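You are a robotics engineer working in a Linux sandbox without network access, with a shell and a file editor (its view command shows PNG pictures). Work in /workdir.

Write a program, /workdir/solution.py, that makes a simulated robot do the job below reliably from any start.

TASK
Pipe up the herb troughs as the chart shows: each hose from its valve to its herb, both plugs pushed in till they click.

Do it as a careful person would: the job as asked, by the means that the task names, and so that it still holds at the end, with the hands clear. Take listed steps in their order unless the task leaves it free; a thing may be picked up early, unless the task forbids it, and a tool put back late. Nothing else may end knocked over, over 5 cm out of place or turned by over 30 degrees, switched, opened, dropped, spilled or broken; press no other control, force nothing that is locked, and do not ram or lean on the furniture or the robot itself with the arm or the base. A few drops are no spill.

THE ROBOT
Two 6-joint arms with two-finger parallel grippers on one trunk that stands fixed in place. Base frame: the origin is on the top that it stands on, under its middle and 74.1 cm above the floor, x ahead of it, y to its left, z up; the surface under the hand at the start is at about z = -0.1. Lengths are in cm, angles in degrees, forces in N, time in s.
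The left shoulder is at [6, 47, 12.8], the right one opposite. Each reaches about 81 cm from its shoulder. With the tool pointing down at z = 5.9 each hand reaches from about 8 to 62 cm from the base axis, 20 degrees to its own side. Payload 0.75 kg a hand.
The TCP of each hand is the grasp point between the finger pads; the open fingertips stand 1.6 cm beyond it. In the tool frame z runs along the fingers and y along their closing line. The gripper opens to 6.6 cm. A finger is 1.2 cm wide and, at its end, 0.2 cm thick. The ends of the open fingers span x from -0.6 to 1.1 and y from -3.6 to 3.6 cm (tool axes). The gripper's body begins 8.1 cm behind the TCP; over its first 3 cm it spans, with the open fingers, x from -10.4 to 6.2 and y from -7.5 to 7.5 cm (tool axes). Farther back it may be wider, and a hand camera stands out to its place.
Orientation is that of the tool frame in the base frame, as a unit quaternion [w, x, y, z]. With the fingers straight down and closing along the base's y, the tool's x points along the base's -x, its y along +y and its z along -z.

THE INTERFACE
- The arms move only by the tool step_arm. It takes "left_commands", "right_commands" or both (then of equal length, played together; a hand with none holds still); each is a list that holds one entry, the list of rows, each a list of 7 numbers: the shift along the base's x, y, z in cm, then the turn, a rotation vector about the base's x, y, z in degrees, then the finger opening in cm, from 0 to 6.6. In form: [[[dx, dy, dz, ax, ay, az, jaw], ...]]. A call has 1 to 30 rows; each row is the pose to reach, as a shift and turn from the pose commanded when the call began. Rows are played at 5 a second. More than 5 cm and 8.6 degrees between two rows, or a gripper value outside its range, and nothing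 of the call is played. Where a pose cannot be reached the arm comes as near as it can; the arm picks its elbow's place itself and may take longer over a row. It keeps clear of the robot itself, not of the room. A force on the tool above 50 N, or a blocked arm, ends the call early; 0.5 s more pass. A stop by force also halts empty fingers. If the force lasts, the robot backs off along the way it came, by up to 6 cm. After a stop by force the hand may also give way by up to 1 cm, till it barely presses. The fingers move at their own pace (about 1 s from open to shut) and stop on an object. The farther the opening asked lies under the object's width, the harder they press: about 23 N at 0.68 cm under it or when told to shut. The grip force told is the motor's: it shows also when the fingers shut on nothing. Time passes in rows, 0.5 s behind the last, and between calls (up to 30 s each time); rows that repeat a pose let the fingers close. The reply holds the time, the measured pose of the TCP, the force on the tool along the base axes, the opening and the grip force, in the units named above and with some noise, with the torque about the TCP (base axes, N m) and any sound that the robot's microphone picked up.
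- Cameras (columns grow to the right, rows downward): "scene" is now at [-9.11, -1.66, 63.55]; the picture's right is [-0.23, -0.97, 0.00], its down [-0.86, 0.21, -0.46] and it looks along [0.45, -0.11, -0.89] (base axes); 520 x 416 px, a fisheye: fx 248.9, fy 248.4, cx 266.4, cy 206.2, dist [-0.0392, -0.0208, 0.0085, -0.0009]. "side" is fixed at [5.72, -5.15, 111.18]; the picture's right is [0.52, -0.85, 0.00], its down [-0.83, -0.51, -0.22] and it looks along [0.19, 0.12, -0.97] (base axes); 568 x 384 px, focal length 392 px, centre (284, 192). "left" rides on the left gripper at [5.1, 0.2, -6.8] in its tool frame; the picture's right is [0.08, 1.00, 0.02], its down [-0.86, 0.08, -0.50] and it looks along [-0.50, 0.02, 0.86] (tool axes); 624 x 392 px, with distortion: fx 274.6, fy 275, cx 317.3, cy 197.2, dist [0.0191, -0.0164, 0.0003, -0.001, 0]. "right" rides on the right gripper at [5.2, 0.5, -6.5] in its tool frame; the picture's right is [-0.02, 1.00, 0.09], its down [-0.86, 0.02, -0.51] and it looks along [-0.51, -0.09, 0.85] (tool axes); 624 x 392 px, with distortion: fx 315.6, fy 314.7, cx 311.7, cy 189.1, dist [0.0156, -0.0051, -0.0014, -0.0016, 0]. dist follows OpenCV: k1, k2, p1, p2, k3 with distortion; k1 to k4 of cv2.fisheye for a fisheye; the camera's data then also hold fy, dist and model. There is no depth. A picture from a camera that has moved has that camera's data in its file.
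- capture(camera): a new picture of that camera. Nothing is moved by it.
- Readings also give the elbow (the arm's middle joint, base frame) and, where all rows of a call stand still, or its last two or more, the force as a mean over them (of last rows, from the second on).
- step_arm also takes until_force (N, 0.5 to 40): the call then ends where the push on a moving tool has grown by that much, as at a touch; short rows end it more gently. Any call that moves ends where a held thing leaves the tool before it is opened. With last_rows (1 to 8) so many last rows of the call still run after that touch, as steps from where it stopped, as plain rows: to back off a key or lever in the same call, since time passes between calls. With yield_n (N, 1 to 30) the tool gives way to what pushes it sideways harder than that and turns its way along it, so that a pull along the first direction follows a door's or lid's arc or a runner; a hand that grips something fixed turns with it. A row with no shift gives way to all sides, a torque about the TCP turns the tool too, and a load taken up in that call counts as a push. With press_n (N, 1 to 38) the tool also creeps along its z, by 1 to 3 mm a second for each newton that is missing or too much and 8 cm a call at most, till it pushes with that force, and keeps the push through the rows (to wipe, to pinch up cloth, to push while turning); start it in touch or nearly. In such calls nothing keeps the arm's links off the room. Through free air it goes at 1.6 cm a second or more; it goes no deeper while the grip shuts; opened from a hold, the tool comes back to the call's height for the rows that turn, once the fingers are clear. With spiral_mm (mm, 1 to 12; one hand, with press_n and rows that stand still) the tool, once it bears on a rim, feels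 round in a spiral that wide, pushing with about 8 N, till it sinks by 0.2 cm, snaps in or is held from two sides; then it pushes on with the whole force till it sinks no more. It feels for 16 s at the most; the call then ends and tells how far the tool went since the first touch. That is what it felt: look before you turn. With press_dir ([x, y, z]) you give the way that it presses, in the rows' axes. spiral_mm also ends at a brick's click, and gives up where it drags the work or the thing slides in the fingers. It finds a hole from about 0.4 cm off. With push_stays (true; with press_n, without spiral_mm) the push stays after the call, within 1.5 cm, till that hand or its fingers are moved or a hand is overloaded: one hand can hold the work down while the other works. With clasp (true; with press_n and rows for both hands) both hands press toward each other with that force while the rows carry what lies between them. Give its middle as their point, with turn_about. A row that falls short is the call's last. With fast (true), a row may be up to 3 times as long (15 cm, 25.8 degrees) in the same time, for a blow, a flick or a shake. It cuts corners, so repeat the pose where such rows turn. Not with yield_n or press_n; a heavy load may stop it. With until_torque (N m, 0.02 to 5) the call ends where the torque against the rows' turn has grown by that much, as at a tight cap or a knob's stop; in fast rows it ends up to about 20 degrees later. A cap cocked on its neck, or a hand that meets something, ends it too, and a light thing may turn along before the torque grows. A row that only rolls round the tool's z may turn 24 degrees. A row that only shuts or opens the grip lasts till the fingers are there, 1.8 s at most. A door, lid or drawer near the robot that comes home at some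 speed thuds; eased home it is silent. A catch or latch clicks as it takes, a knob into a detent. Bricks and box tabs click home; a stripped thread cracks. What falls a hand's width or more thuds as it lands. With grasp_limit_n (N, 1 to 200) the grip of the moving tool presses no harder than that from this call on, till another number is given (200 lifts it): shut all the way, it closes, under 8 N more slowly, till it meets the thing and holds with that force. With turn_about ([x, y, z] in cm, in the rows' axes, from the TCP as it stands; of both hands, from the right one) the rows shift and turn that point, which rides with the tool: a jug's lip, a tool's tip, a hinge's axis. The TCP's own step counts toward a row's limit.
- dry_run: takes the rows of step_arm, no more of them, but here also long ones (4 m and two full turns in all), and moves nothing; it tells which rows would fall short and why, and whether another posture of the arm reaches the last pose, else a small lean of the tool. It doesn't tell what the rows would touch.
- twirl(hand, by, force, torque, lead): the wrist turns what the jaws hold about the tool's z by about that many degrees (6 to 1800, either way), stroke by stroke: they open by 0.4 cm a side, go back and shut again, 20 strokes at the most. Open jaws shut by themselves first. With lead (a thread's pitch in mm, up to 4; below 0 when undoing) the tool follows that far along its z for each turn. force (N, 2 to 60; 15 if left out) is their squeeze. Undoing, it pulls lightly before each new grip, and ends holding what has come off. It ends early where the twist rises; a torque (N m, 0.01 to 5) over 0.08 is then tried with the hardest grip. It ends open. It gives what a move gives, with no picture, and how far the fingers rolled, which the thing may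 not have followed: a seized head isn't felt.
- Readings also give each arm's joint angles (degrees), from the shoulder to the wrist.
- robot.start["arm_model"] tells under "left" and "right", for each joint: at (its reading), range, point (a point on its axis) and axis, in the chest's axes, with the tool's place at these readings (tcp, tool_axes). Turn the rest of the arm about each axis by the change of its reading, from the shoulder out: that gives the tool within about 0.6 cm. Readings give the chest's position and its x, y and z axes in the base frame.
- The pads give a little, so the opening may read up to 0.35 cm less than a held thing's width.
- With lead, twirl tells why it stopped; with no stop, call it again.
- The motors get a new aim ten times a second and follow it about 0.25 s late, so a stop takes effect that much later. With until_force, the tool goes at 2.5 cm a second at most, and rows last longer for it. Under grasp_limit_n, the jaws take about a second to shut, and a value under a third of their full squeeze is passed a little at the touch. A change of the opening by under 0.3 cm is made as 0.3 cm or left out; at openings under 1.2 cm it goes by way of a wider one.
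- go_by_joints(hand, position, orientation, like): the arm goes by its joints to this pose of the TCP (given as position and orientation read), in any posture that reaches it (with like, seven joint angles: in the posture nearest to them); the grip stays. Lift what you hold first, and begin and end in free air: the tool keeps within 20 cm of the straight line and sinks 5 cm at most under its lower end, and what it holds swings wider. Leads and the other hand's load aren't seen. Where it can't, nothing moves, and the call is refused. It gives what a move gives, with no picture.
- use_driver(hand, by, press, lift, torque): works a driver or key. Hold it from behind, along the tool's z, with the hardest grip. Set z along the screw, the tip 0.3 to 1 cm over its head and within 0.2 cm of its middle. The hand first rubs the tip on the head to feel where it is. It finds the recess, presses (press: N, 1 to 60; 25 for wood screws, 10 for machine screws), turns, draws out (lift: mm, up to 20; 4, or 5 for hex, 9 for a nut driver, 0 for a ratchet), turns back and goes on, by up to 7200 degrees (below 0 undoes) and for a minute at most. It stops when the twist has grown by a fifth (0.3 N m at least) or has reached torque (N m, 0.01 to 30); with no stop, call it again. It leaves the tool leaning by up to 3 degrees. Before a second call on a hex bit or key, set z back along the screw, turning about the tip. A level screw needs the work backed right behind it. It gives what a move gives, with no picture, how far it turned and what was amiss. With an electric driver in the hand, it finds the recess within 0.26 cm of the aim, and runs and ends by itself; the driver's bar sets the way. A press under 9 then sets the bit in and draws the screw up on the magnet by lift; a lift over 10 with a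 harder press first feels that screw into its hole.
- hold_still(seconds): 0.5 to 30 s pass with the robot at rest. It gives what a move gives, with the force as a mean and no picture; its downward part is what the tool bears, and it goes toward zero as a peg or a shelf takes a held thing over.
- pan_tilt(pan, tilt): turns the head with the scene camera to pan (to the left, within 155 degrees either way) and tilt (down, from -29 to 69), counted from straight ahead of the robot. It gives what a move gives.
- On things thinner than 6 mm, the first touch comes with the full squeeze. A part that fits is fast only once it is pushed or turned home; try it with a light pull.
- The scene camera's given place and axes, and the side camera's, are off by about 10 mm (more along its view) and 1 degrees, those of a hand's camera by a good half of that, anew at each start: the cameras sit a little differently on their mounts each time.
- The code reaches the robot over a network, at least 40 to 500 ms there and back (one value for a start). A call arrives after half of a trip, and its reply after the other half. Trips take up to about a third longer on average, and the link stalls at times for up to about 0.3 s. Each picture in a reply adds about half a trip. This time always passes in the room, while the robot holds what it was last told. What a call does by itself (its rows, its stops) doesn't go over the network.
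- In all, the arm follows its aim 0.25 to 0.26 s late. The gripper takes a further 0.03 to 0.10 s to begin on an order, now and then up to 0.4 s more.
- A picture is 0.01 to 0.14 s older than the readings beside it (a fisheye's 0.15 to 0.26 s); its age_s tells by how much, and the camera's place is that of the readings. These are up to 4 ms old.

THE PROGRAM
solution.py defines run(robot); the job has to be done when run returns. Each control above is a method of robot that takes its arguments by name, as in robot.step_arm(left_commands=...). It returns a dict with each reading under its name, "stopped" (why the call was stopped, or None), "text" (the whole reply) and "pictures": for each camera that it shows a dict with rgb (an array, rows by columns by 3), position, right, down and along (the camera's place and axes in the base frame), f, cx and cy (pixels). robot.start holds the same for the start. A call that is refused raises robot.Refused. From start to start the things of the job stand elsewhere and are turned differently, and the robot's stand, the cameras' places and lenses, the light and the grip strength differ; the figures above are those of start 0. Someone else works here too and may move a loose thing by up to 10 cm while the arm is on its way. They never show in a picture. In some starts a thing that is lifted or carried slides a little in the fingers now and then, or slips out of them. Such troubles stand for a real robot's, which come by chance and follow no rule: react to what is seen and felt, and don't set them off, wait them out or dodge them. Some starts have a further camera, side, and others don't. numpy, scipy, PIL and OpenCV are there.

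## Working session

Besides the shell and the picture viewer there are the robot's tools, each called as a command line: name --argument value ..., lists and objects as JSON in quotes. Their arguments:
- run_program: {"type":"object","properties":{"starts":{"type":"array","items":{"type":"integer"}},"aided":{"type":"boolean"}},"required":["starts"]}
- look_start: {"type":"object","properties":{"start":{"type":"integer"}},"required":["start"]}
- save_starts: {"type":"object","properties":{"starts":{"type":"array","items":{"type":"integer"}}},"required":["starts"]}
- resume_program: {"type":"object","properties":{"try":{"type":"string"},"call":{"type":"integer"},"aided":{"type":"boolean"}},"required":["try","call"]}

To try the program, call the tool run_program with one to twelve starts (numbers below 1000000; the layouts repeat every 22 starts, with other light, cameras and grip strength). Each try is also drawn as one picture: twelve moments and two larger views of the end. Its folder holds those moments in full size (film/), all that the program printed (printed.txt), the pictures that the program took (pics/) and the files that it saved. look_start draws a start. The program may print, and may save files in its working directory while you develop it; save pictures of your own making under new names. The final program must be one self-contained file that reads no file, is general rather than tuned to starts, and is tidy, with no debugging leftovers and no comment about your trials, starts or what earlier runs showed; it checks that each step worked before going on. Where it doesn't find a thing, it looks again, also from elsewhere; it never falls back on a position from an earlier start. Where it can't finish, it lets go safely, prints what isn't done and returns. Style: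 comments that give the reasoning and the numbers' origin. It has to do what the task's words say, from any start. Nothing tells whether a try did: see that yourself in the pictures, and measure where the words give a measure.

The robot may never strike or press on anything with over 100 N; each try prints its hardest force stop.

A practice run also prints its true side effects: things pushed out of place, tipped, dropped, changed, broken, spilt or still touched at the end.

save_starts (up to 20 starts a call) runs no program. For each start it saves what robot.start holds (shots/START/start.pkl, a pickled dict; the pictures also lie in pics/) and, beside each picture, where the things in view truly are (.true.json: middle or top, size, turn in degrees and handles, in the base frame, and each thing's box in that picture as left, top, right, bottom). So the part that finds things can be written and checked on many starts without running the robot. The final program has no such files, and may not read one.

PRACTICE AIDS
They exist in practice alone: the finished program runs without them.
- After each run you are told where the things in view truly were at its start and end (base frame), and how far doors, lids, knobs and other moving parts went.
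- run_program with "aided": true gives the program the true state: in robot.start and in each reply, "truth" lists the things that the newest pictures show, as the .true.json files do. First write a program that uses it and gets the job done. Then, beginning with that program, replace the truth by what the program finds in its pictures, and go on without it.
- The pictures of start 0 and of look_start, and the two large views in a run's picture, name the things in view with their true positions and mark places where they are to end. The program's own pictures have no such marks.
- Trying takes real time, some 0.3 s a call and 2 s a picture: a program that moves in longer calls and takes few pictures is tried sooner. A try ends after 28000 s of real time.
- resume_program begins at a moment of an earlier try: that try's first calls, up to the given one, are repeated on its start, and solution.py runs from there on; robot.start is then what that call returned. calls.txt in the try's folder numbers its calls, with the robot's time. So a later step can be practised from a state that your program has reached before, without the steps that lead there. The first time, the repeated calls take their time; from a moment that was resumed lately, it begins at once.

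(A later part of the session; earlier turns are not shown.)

View /workdir/view/a.png

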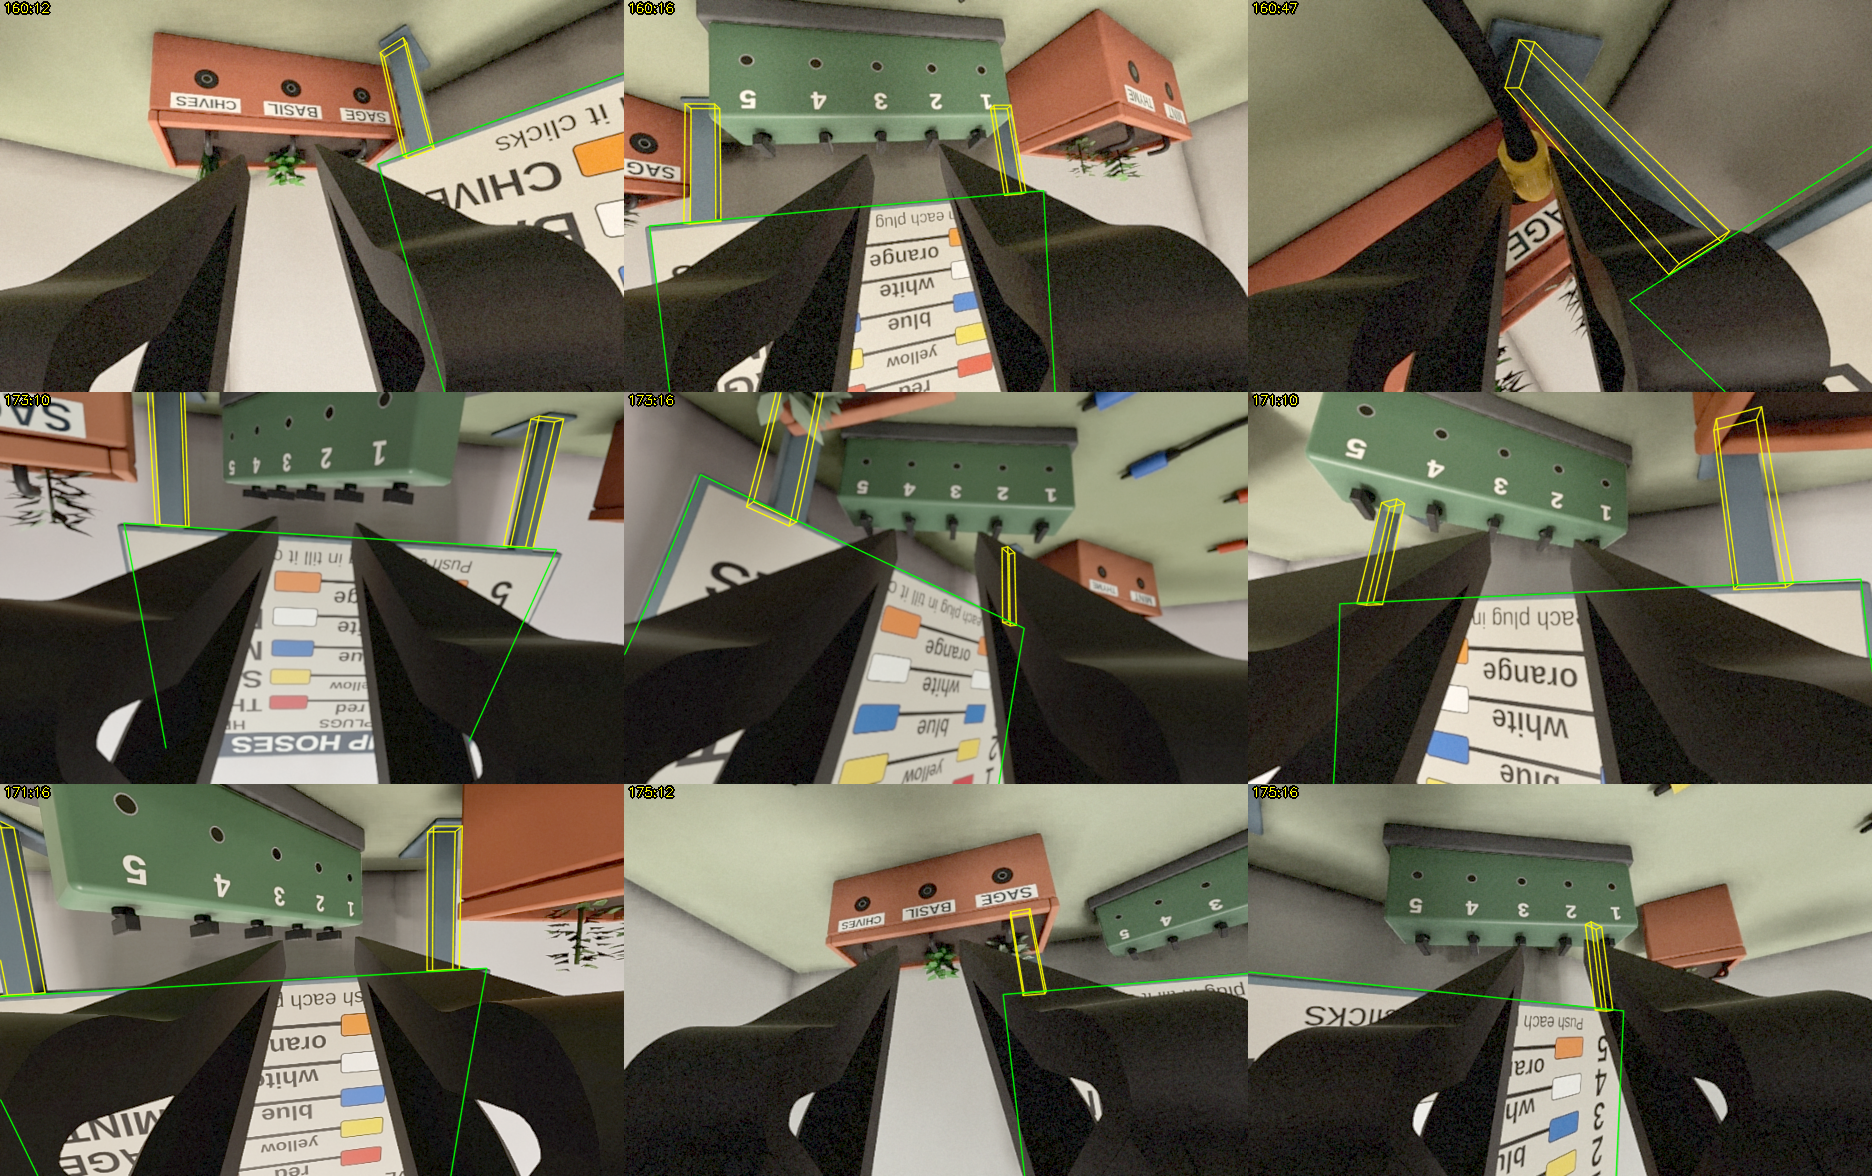

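```bash
cd /workdir; wc -l parts/*.py; ls dev | head -100
```

```text
   115 parts/10_base.py
   265 parts/20_arm.py
   364 parts/30_view.py
   361 parts/40_things.py
   164 parts/50_plan.py
  1015 parts/60_job.py
  2284 total
aid.py
an1.py
an_col.py
b.sh
ba.pkl
ba.py
base0.py
base1.py
blob.py
blob_153_421.py
blob_39_283.py
blob_59_414.py
blob_63_291.py
blob_71_171.py
blob_85_1131.py
blob_85_49.py
build.sh
bx.py
cal_box.py
cal_finger.py
cal_fp.py
calib8.py
cam0.py
collect.py
collect2.py
creep.pkl
crop.py
d.sh
data8.py
devlog.py
dry.pkl
dump.py
ed.py
ev.py
fake.py
fits.pkl
ins.py
ins2.py
kfit.py
lay.py
lay2.py
layouts.pkl
mont.py
multi.sh
mv.py
mv2.py
o_153.py
o_59.py
o_85.py
o_bar.py
o_bar2.py
o_box.py
o_cand.py
o_creep.py
o_creep2.py
o_creep3.py
o_creep4.py
o_cyc.py
o_dry.py
o_dump.py
o_gap.py
o_grain.py
o_ins.py
o_j.py
o_lay.py
o_lift.py
o_noway.py
o_ord.py
o_park.py
o_pick.py
o_plan.py
o_plugfit.py
o_post.py
o_post2.py
o_pull.py
o_r2.py
o_reach.py
o_room.py
o_room2.py
o_route.py
o_start.py
o_start2.py
o_sv.py
o_take.py
o_top.py
o_trace.py
o_tug.py
o_tug2.py
o_w.py
o_wrist.py
parts_023
parts_025
parts_032
parts_034
parts_037
parts_040
parts_043
parts_048
parts_049
parts_055
```

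```bash
cd /workdir; cat parts/40_things.py
```

```text
# ---------------------------------------------------------------------------
# The things
# ---------------------------------------------------------------------------
def cuboid(xs, ys, zs):
    return np.array(list(itertools.product(xs, ys, zs)), float)


def circle(x, radius, y=0.0, z=0.0):
    """Points round a circle that faces along x."""
    angles = np.linspace(0, 2 * np.pi, 32, endpoint=False)
    return np.c_[np.full(32, x), y + radius * np.cos(angles), z + radius * np.sin(angles)]


def rounded(corners, radius):
    """Points on a cuboid whose edges are rounded off."""
    octant = unit(cuboid(*[[0, 0.45, 1]] * 3)[1:])
    return (corners[:, None] + radius * (octant - 1) * np.sign(corners - corners.mean(axis=0))[:, None]).reshape(-1, 3)


class Fingers(Thing):
    """An arm's own fingertips, which show how its camera sits on the hand."""

    colour, index, in_front = "black", [], True

    def __init__(self, arm):
        self.frame, self.gap = arm.pose, arm.opening / 2 + 0.02

    def wedge(self, side, length):
        """A finger's last cm: its end, 1 by 0.15 cm, and how it grows from there."""
        end = np.array([[-0.4, 0, 0], [0.6, 0, 0], [0.6, 0.15, 0], [-0.4, 0.15, 0]]) + [0, self.gap, FINGER_END]
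        growth = np.array([[-0.295, 0.075, -1], [0.21, 0.075, -1], [0.21, 0.434, -1], [-0.295, 0.434, -1]])
        return np.vstack([end, end + length * growth]) * [1, side, 1]

    def edges(self, view):
        edges = np.vstack([self.outline(view, TINT, self.wedge(side, 4.3), 90) for side in (1, -1)])
        return edges[edges[:, 2] > FINGER_END - 4]

    def features(self, view):
        return np.array([-view.grey, -view.grey])

    def hide(self, view):
        # Farther back the fingers bulge out of the wedge; there their blackness tells.
        for side in (1, -1):
            corners = self.wedge(side, 7.0)
            bulge = np.vstack([corners, corners[4:] + [0.3, 1.5 * side, 0]])
            view.hidden |= view.fill(self.world(corners), 3)
            view.hidden |= view.fill(self.world(bulge), 5) & widen(view.grey < 0.1, 2)


class Box(Thing):
    """The valve block or a trough. Its frame stands on the table under its
    middle, with x pointing the way that plugs go in."""

    in_front = False
    SWAY = np.array([1.0, 1.0, 5.0])    # the changes of x, y and yaw that move its ends by a centimetre

    def __init__(self, belief, name, half_length, sockets):
        self.belief, self.name, self.half_length, self.sockets = belief, name, half_length, sockets
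        self.is_trough = name != "valve block"
        self.colour = "clay" if self.is_trough else "green"
        self.pose = belief.add(0, np.ones(3))
        self.index = np.r_[self.pose, belief.room]
        self.filled, self.labels = set(), {}        # by the socket's y
        self.others = []                            # the boxes that may stand in front of it
        self.home, self.aside = None, np.zeros(3)   # its pose when first touched; a wanted change from that
        self.setbacks = 0
        self.marks = np.zeros((0, 6))               # points on the digits' edges, and the way into the paint
        if self.is_trough:
            self.body = cuboid(4.57 * SIGNS, half_length * SIGNS, [0.3, 9.19])
            plants = [cuboid([-3, 3], y + 3 * SIGNS, [9, 14]) for y in sockets]
            self.bulk = [cuboid(4.7 * SIGNS, (half_length + 0.2) * SIGNS, [0, 9.3]), *plants]
        else:       # the green part, which fills the front half of a grey foot
            self.body = rounded(cuboid([-FACE, 0.05], half_length * SIGNS, [2.09, 8.17]), 0.23)
            handles = cuboid([-4.0, -0.4], 8.5 * SIGNS, [8, 10])
            self.bulk = [self.body, cuboid(4.8 * SIGNS, (half_length + 0.7) * SIGNS, [0, 2.2]), handles]

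    def __str__(self):
        return f"the {self.name}"

    def frame(self):
        x, y, yaw = self.belief.x[self.pose]
        return np.array([x, y, self.belief.table]), self.belief.size * turn([0, 0, yaw])

    @property
    def yaw(self):
        return self.belief.x[self.pose[2]]

    def note_home(self):
        if self.home is None:
            self.home = self.belief.x[self.pose]

    @property
    def way_back(self):
        """The change of pose that brings it to where it should be."""
        return np.zeros(3) if self.home is None else self.home + self.aside - self.belief.x[self.pose]

    @property
    def stray(self):
        return norm(self.way_back / self.SWAY)

    @contextlib.contextmanager
    def supposed(self, change):
        """Plans as if its pose were changed."""
        self.belief.x[self.pose] += change
        yield
        self.belief.x[self.pose] -= change

    def edges(self, view):
        edges = [self.outline(view, TINT, self.body, 70)]
        # The scene camera shows no finer detail, and none shows from behind the face.
        if view.arm is None or (view.p - self.frame()[0]) @ heading(self.yaw) > -FACE:
            return edges[0]
        for y in self.sockets:
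            if y not in self.filled:
                edges.append(self.outline(view, DARK, circle(-FACE, HOLE_R, y, SOCKET_Z), 12))
            if y not in self.filled and self.is_trough:
                edges.append(self.outline(view, TINT, circle(-FACE, DISC_R, y, SOCKET_Z), 20, -1))
            if self.is_trough:
                label = cuboid([-FACE], y + LABEL_HALF[0] * SIGNS, LABEL_Z + LABEL_HALF[1] * SIGNS)
                edges.append(self.outline(view, TINT, label, 24, -1))
        if len(self.marks):
            points, inward = self.marks[:, :3], self.marks[:, 3:]
            normals = unit(view.project(self.world(points + 0.01 * inward)) - view.project(self.world(points)))
            edges.append(np.c_[points, normals, np.full(len(points), DARK)])
        edges = np.vstack(edges)
        sight_lines = np.linspace(view.p, self.world(edges[:, :3]), 25)
        return edges[~np.any([box.contains(sight_lines) for box in self.others], axis=(0, 1))]

    def contains(self, points):
        origin, axes = self.frame()
        local = (points - origin) @ np.linalg.inv(axes).T
        return ((local > self.body.min(axis=0)) & (local < self.body.max(axis=0))).all(axis=-1)

    def locate(self, view, allowed):
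        """Looks for the box among the allowed pixels of a scene picture, unless it
        still shows best where it was. Tells whether it was found."""
        stayed = Fit(view, self).met
        if stayed > 0.8:
            return True
        patches = blobs(widen(view.masks[self.colour] & allowed, 2), 300)[:2]
        before, sigma, guesses = (self.belief.x.copy(), self.belief.cov.copy()), [2.5, 2.5, 14], []
        for pixels, yaw in itertools.product(patches, range(-75, 76, 25)):
            place = view.on_level(pixels, self.belief.table + 5).mean(axis=0)
            self.belief.reset(self.pose, [*(place - self.body[:, 0].mean() * heading(yaw))[:2], yaw], sigma)
            fit = Fit(view, self)
            if abs(fit.values(self.pose)[2]) < 88:      # from afar its back looks like its front
                guesses.append((fit.met, *fit.values(self.pose)))
        if guesses and max(guesses)[0] > stayed + 0.1:
            self.belief.reset(self.pose, max(guesses)[1:], sigma)
            if learn(view, self):
                return True
        self.belief.x, self.belief.cov = before
        return stayed > 0.6

    def read_labels(self, view):
        for y in set(self.sockets) - set(self.labels):
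            half, ink = ((2.65, 0.65), -1) if self.is_trough else ((0.8, 0.75), 1)
            label = lettering(view, self, -FACE, y - half[0] * SIGNS, LABEL_Z, half[1], ink)
            if label is not None:
                self.labels[y] = label
                if not self.is_trough:
                    self.trace_digit(view, y)

    def trace_digit(self, view, y):
        """Notes a digit's outline: between the fingers it is often all that shows of the block."""
        steps = np.linspace(-0.72, 0.72, 60)
        field = cuboid([-FACE], y + steps, LABEL_Z + steps).reshape(60, 60, 3)
        patch = blur(view.sample(view.grey, self.world(field)), 1.0)
        paint = np.uint8(patch > np.percentile(patch, [20, 97]).mean())
        j, i = np.vstack(cv2.findContours(paint, cv2.RETR_LIST, cv2.CHAIN_APPROX_NONE)[0])[::10, 0].T
        inward = unit(np.dstack([0 * patch, *np.gradient(patch)]))
        self.marks = np.vstack([self.marks, np.c_[field[i, j], inward[i, j]]])


class Plug(Thing):
    """The plug that is being worked on, lying in the room or held by an arm.
    Its frame is at the barrel's middle, with x towards the spigot."""

    BARREL = np.vstack([circle(way * (BODY_HALF - bevel), BODY_R - 0.08 + bevel)
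                        for way in SIGNS for bevel in (0, 0.08)])
    SPIGOT = np.vstack([circle(BODY_HALF, SPIGOT_R), circle(TIP - 0.1, SPIGOT_R)])
    SLEEVE = np.vstack([circle(-BODY_HALF, SLEEVE_R), circle(-TIP, SLEEVE_END_R)])
    HOSE = np.vstack([circle(-TIP, SLEEVE_END_R), circle(-TIP - 2, 2 * HOSE_R)])

    def __init__(self, belief):
        self.belief, self.colour, self.arm = belief, None, None
        self.pose = belief.add(0, np.ones(5))       # place, yaw and pitch
        self.index = np.r_[self.pose, belief.room]

    def expect(self, colour, place, yaw, sigma=(0.6, 0.6, 0.4, 10, 5)):
        """Starts from a rough sighting. The plug may rest on a hose or another plug."""
        self.colour, self.arm = colour, None
        self.belief.reset(self.pose, [*(place - self.belief.table * UP), yaw, 0], sigma)

    def take(self, arm):
        """From now on the plug rides with the hand, whose pads have centred and squared it."""
        (place, axes), (p, rot) = self.frame(), arm.pose()
        x, _, z = (place - p) @ rot
        way = axes[:, 0] @ rot @ TOOL_DOWN
        self.arm = arm
        self.belief.reset(self.pose, [x, 0, z, 180 * (way[0] < 0), pitch_of(way)], [0.2, 0.07, 0.2, 1.0, 4])

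    def hide(self, view):
        for part in (self.BARREL, self.SPIGOT, self.SLEEVE, self.HOSE):
            view.hidden |= view.fill(self.world(part), 2)

    @property
    def in_front(self):
        return self.arm is not None

    @property
    def place(self):
        return self.frame()[0]

    @property
    def way(self):
        return unit(self.frame()[1][:, 0])

    @property
    def tilt(self):
        """The tilt of the hand that holds it, when the plug is level."""
        return -self.belief.x[self.pose[4]]

    def frame(self):
        *place, yaw, pitch = self.belief.x[self.pose]
        axes = self.belief.size * turn([0, 0, yaw]) @ turn([0, -pitch, 0])
        if self.arm is None:
            return place + self.belief.table * UP, axes
        p, rot = self.arm.pose()
        return p + rot @ place, rot @ TOOL_DOWN @ axes

    def edges(self, view):
        return np.vstack([self.outline(view, TINT, self.BARREL, 50, beside=[self.SLEEVE, self.HOSE]),
                          self.outline(view, TINT, self.SLEEVE, 30, -1, beside=[self.HOSE], before=[self.BARREL]),
                          self.outline(view, DARK, self.SLEEVE, 24, beside=[self.HOSE, self.BARREL]),
                          self.outline(view, DARK, self.SPIGOT, 10, beside=[self.BARREL])])

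    def features(self, view):
        """In the fingers' shadow the barrel is a third as bright, so contrast is judged locally."""
        features = super().features(view)
        if features is not None:
            features[TINT] /= np.clip(blur(cv2.dilate(blur(features[TINT], 1), np.ones((15, 15))), 2), 0.4, 1)
        return features


class Chart(Thing):
    """The chart. Its frame is at the middle of its lower edge, with x into the board."""

    colour, in_front = "blue", False
    HALF, HEIGHT, RAISED, LEAN = 21.45, 30.5, 12.6, 12.0
    HEADER = cuboid([0], HALF * SIGNS, [25.7, HEIGHT])
    ROWS = 4.2 + 4.07 * np.arange(4, -1, -1)
    SWATCHES, DIGITS, WORDS = (9.9, -5.6), (18.3, 14.2), (-8.45, -20.6)     # places along y

    def __init__(self, belief):
        self.belief = belief
        self.pose = belief.add(0, np.ones(4))
        self.index = np.r_[self.pose, belief.room]

    def frame(self):
        x, y, z, yaw = self.belief.x[self.pose]
        return np.array([x, y, self.belief.table + z]), turn([0, 0, yaw]) @ turn([0, self.LEAN, 0])

    def edges(self, view):
        swatches = [cuboid([0], y + 2.3 * SIGNS, z + 1.1 * SIGNS) for y in self.SWATCHES for z in self.ROWS]
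        return np.vstack([self.outline(view, 0, self.HEADER, 80), *(self.outline(view, 1, s, 8) for s in swatches)])

    def features(self, view):
        return np.array([-view.grey, np.ptp(view.rgb, axis=2)])     # the header is dark, the swatches coloured

    def locate(self, view):
        """The header is the largest dark patch in front of the back wall."""
        height = self.belief.table + self.RAISED + 27.5
        for pixels in blobs((view.grey < 0.5) & view.fill(cuboid([45, 90], [-35, 35], [height])), 80)[:3]:
            x, y, _ = view.on_level([pixels.mean(axis=0)], height)[0]
            self.belief.reset(self.pose, [x - 5.8, y, self.RAISED, 0], [3, 3, 0.3, 5])
            if learn(view, self):
                return True
        return False

    def read(self, view):
        """Each row's colour, and the pictures of its valve number and its herb."""
        shares = [[view.sample(view.masks[colour], self.world(cuboid([0], self.SWATCHES, z + 0.4 * SIGNS))).mean()
                   for colour in COLOURS] for z in self.ROWS]
        colours = [COLOURS[k] for k in linear_sum_assignment(shares, maximize=True)[1]]
        digits = [lettering(view, self, 0, self.DIGITS, z + 0.35, 2.0) for z in self.ROWS]
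        words = [lettering(view, self, 0, self.WORDS, z + 0.3, 2.0) for z in self.ROWS]
        return colours, digits, words


def lettering(view, thing, x, ys, z, half_height, ink=-1):
    """The print in a field of a thing's face, cut to its own extent and brought to
    a common size; None if any of the field is hidden. ink is 1 for light print."""
    down, across = np.linspace(z + half_height, z - half_height, 40), np.linspace(*ys, 120)
    field = thing.world(cuboid([x], across, down).reshape(120, 40, 3).swapaxes(0, 1))
    if view.sample(~view.hidden, field).min() < 0.99:
        return None
    patch = ink * view.sample(view.grey, field)
    patch -= np.percentile(patch, 20)
    inked = patch > 0.5 * np.percentile(patch, 97)
    rows, columns = np.flatnonzero(inked.mean(axis=1) > 0.08), np.flatnonzero(inked.mean(axis=0) > 0.06)
    if len(rows) < 5 or len(columns) < 5:
        return None
    patch = patch[rows[0]:rows[-1] + 1, columns[0]:columns[-1] + 1]
    patch = blur(cv2.resize(patch, (48, 16), interpolation=cv2.INTER_AREA), 1.0).ravel()
    return unit(patch - patch.mean())


def trace_hose(view, ground, place, yaw, length):
    """Follows the hose from a plug by a beam search for the blackest gently bent
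    line. Returns its points, half a centimetre apart, and their blackness."""
    black = np.where(ground, ramp(view.rgb.max(axis=2), 0.55, 0.3), 0.3)      # what is hidden may be hose
    black = blur(black, 0.15 * view.f[0] / norm(place - view.p))
    paths = np.r_[(place - TIP * heading(yaw))[:2], view.belief.table + 0.4][None, None]
    ways, scores, bends = np.radians([yaw + 180.0]), np.zeros(1), np.radians([0, -5, 5, -12, 12, -22, 22])
    for _ in range(int(2 * length)):
        parent, bend = np.divmod(np.arange(len(ways) * len(bends)), len(bends))
        ways = ways[parent] + bends[bend]
        ends = paths[parent, -1] + 0.5 * np.c_[np.cos(ways), np.sin(ways), 0 * ways]
        # Leaving the picture scores nearly as a hose does, or the path would turn off into another one.
        scores = scores[parent] + view.sample(black - 0.85, ends) - 4 * bends[bend] ** 2
        # Of paths that end alike only the best goes on.
        order = np.argsort(-scores)
        kept = order[np.sort(np.unique(np.c_[8 * ends, 12 * ways][order].round(), axis=0, return_index=True)[1])[:200]]
        paths, ways, scores = np.hstack([paths[parent[kept]], ends[kept, None]]), ways[kept], scores[kept]
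    return paths[0], view.sample(black, paths[0])


def find_plugs(view, colour, allowed, most=2):
    """Loose plugs of a colour among the allowed pixels, the clearest first, as
    (place, yaw). A plug is a barrel of colour with a black hose behind it."""
    mask, tint = view.masks[colour] & allowed, view.rgb @ np.float32(TINTS[colour])
    if colour == "white":   # it differs from the table round it by its brightness alone, most of all in blue
        window = (21, 21) if view.fisheye else (121, 121)
        around = cv2.blur(mask * tint, window) / (cv2.blur(np.float32(mask), window) + 1e-3)
        tint = 2.5 * (tint / (around + 1e-3) - 1.1)
    paint = mask * np.clip(tint / 0.5, 0, 1)
    pixels = np.argwhere(cv2.blur(paint, (3, 3)) > 0.6)[:, ::-1]
    if len(pixels) == 0:
        return []
    places = view.on_level(pixels[::1 + len(pixels) // 800], view.belief.table + BODY_R + 0.1)
    yaws = np.arange(-180, 180, 10)
    turns = np.array([turn([0, 0, yaw]).T for yaw in yaws])

    def mean(image, points):
        return view.sample(image, places[:, None, None] + points @ turns).mean(axis=-1)

    rim = np.vstack([cuboid([-0.8, 0, 0.8], 1.25 * SIGNS, [0]), cuboid(2.1 * SIGNS, 0.5 * SIGNS, [0])])
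    dark = allowed * np.clip((0.85 - view.rgb.max(axis=2)) / 0.4, 0, 1)
    score = (mean(paint, cuboid([-1, -0.5, 0, 0.5, 1], [-0.35, 0, 0.35], [0])) - 0.7 * mean(paint, rim)
             + 0.6 * mean(dark, cuboid(np.linspace(-3.8, -1.9, 5), [0], [-0.15]))
             - 0.25 * mean(dark, cuboid([3.0, 3.5, 4.0], [0], [-0.3])))
    found = []
    while len(found) < most and score.max() > 0.7:      # a clear plug scores about 1.4
        k, way = np.unravel_index(score.argmax(), score.shape)
        found.append((places[k], yaws[way]))
        offsets = (places - places[k]) @ turns[way].T
        score[(abs(offsets[:, 0]) < 2.2) & (abs(offsets[:, 1]) < 1.1)] = 0
    return found
```

```bash
cd /workdir; cat parts/50_plan.py
```

```text
# ---------------------------------------------------------------------------
# Choosing postures and ways that keep clear of the room
# ---------------------------------------------------------------------------
# Balls (x, y, z, radius; tool frame) that cover the nearly shut fingers, and the
# hand: the fingers' rail, motor, camera, the bracket opposite it, and the wrist.
FINGERS = np.array([[x * front, y * side, z, r] for front in (1, -1) for side in (1, -1) for x, y, z, r in
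                    [(0.2, 1.1, 1.1, 0.5), (0.5, 1.5, -0.7, 0.8), (0.8, 2.0, -2.4, 1.15),
                     (1.0, 2.5, -4.4, 1.6), (1.0, 3.0, -6.4, 2.0)]])
HAND = np.array([[0, 5.3, -9, 2.9], [0, -5.3, -9, 2.9], [0, 0, -11, 3.5], [5.3, 0, -7.6, 1.7],
                 [-6.5, 0, -11.5, 2.7], [-9.5, 0, -12, 3.0], [0, 0, -15, 3.5], [0, 0, -19, 4.3]])
PADDING = 0.4                           # by about so much the hand's balls are too large
MARGIN = 1.2                            # things that the hand's camera doesn't measure are known no better
CARRY = 3.0                             # a carried plug's height above the sockets
LEASH = 31.0                            # any hose spans this: the shortest is 40 cm long, and bends at both ends


def backed(p, rot, by=4.0):
    """A hand's pose, drawn back along its fingers."""
    return p - by * rot[:, 2], rot


def plug_axes(yaw, pitch, roll):
    return turn([0, 0, yaw]) @ turn([0, -pitch, 0]) @ turn([roll, 0, 0])


def grip_pose(place, yaw, tilt, roll=0.0, pitch=0.0):
    """The hand's pose for a plug. The fingertips reach down to half a millimetre
    above its underside, and the pads cross it a little ahead of its middle,
    which leaves the spigot less leverage to tip it in the grip."""
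    sin, cos = np.sin(np.radians(tilt)), np.cos(np.radians(tilt))
    height = FINGER_END * cos + max(0.6 * sin, -0.4 * sin) - BODY_R + 0.05
    axes = plug_axes(yaw, pitch, roll)
    return place + axes @ [0.15 - height * sin / cos, 0, height], axes @ attitude(0, tilt)


class Planner:
    """Rates postures, and finds ways between them."""

    def __init__(self, boxes, chart, plug):
        self.boxes, self.chart, self.plug = boxes, chart, plug
        self.tether = None      # where the plug's hose is fixed, if its other end is connected

    def without(self, box):
        return Planner(box.others, self.chart, self.plug)

    def obstacles(self):
        """Origins, axes, lower and upper corners of the blocks to keep out of."""
        origin, axes = self.chart.frame()
        level = origin, turn([0, 0, yaw_of(axes[:, 0])])
        # The chart stands in the middle of a niche 122 cm wide, on two feet.
        blocks = [((origin, axes), cuboid([-0.3, 30], 22 * SIGNS, [-0.7, 31])),
                  (level, cuboid([14, 40], [-70, 70], [-20, 90])),
                  ((np.zeros(3), np.eye(3)), cuboid([-12, 5], [-5, 5], [-5, 75]))]      # the robot's post
        for side in (1, -1):
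            blocks += [(level, cuboid([-90, 40], [60 * side, 90 * side], [-20, 90])),
                       (level, cuboid([-1.5, 14], [16 * side, 18.5 * side], [-20, -11]))]
        for box in self.boxes:
            # Behind a plug that is in, the hose is still stiff where it begins to droop.
            plugs = [cuboid([-FACE - length, -FACE], y + radius * SIGNS, SOCKET_Z - droop + radius * SIGNS)
                     for y in box.filled for length, radius, droop in ((3.4, 0.6, 0), (6, 0.3, 0.5))]
            blocks += [((box.frame()[0], turn([0, 0, box.yaw])), part * box.belief.size) for part in box.bulk + plugs]
        return [np.array(column) for column in zip(*[(*frame, c.min(axis=0), c.max(axis=0)) for frame, c in blocks])]

    def gaps(self, points):
        origins, axes, low, high = self.obstacles()
        local = np.einsum("nbi,bij->nbj", points[:, None] - origins, axes)
        return norm(local - np.clip(local, low, high)).min(axis=1)

    def span(self, places):
        """How far the plug's hose has to reach from its fixed end."""
        return 0.0 if self.tether is None else norm(places - self.tether)

    def clearance(self, arm, track, margin=0.0, load=()):
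        """The least room, less the margin, that the fingers with their load
        (more balls) have along a track, and that the rest of the arm has."""
        balls, centres = np.vstack([*load, FINGERS, HAND]), []
        for q in track:
            tcp, tool, joints, _ = arm.chain.links(q)
            centres.append(np.vstack([tcp + balls[:, :3] @ tool.T, np.linspace(joints[4], joints[2], 6)]))
        centres, hand = np.array(centres), slice(len(balls) - len(HAND), len(balls))
        gaps = self.gaps(centres.reshape(-1, 3)).reshape(len(track), -1) - np.reshape(margin, (-1, 1))
        # The robot keeps the hand out of a drum round the arm's foot (sounded with dry_run).
        aside, above = norm(centres[:, hand, :2] - arm.chain.points[0, :2]), centres[:, hand, 2]
        drum = np.hypot(np.maximum(aside - 13, 0), np.maximum(above - 11.5, 0))
        gaps[:, hand] = np.min([gaps[:, hand], drum, above - arm.belief.table], axis=0)
        room = gaps.min(axis=0) - np.r_[balls[:, 3], np.full(5, 3.5), 6.0]      # forearm and elbow
        return room[:hand.start].min(), room[hand.start:].min()

    def strain(self, arm, track, margin):
        """0 for easy postures, a few units for awkward ones, inf for impossible ones."""
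        if not arm.chain.allows(track, 6):
            return np.inf
        fingers, hand = self.clearance(arm, track, margin)
        stretch = max(map(arm.chain.stretch, track))
        if fingers < 0 or hand < -PADDING or stretch > 59.7:
            return np.inf
        straight_wrist = ramp(abs(track[:, 4]).min(), 22, 4)    # there its rolling joints must spin
        return (2 * ramp(hand, 1.5, 0) + 2 * ramp(hand, 0, -PADDING) + 2 * ramp(stretch, 56, 60)
                + 4 * straight_wrist ** 2 + ramp(abs(track[:, 3]).max(), 100, 170))

    def rate(self, arm, poses, margin=MARGIN):
        """The strain of a short run of poses, in the posture with the wrist bent down."""
        shoulder, (p, rot) = arm.chain.points[0], poses[0]
        swing = wrap(yaw_of(p - 20 * rot[:, 2] - shoulder) - yaw_of(arm.chain.tcp - shoulder))
        q = arm.chain.at + [swing * arm.chain.axes[0, 2], 0, 0, 0, 0, 0]
        lead_in = arm.chain.follow(q, between([arm.chain.pose(q), poses[0]], 15, 25))
        if lead_in is None:
            return np.inf
        return self.strain(arm, arm.chain.follow(wrap(lead_in[-1]), poses), margin)

    def route(self, arm, goal):
        """Poses to pass on the way to the goal: none if the straight line is
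        free, else the shortest detour. Height counts double, since lifting a
        plug drags its hose about. None if there is no way."""
        (p0, r0), (p1, r1) = arm.pose(), goal
        halfway = turn(turn_of(r1 @ r0.T) / 2) @ r0
        middles = (p0 + p1) / 2 + cuboid([6, 0, -6, -12, -20], [-16, -8, 0, 8, 16], [0, 6, 13])
        detour = norm(middles - p0) + norm(middles - p1) + middles[:, 2]
        middles = middles[np.argsort(detour)]
        high = [np.r_[p[:2], max(p[2], 22.0)] for p in (p0, p1)]
        options = [[], *([(middle, halfway)] for middle in middles), [(p0 + 6 * UP, r0), (p1 + 6 * UP, r1)],
                   [(high[0], r0), (high[1], r1)]]
        # The wrist may have to turn the long way round.
        options += [[(high[0], r0), ((high[0] + high[1]) / 2, attitude(yaw, 0)), (high[1], r1)] for yaw in (0, 90, -90)]
        load = ()
        if self.plug.arm is arm:
            load = np.c_[(self.plug.world(cuboid([-2, 0.7, 2], [0], [0])) - p0) @ r0, [0.4, 0.7, 0.2]]
            leash = max(self.span(p0), self.span(p1), LEASH) + 1      # no detour may draw the hose taut
            options = [via for via in options if all(self.span(p) < leash for p, _ in via)]
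        ways = []
        for via in options:
            poses = between([(p0, r0), *via, goal], 3.0, 6.0)
            track = arm.chain.follow(arm.q, poses)
            if not arm.chain.allows(track, 5) or abs(np.diff([arm.q, *track], axis=0)).max() > 35:
                continue
            # A moving arm strays by a centimetre or two. The first step is
            # excused: the hand may start close to something.
            first = int(len(track) > 1)
            stray = [0.25 * max(min(norm(p - p0) - 3, norm(p - p1)), 0) for p, _ in poses[first:]]
            for margin in (0.0, 0.6, 1.4, 2.9):
                fingers, hand = self.clearance(arm, track[first:], np.minimum(stray, margin), load)
                if fingers < 0 or hand < -PADDING:
                    break
                ways.append((margin, via))
            else:
                return via
        return max(ways, key=lambda way: way[0], default=(0, None))[1]

    def go(self, arm, goal):
        via = self.route(arm, goal)
        if via is None:
            raise Setback(f"the {arm.name} arm finds no free way")
        arm.move(*goal, via=via)

    def back_off(self, arm):
        """Makes the small turn of the joints that gains the most room and height."""
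        def gain(step):
            return np.minimum(self.clearance(arm, [arm.q + step]), 4).sum() + 0.5 * arm.chain.pose(arm.q + step)[0][2]

        steps = itertools.product(*[(0, -3, 3)] * 3, [0], (0, -6, 6), [0])
        step = max((step for step in steps if arm.chain.allows(arm.q_read + step, 0)), key=gain, default=0)
        arm.command([arm.chain.pose(arm.q_read + step)])
```

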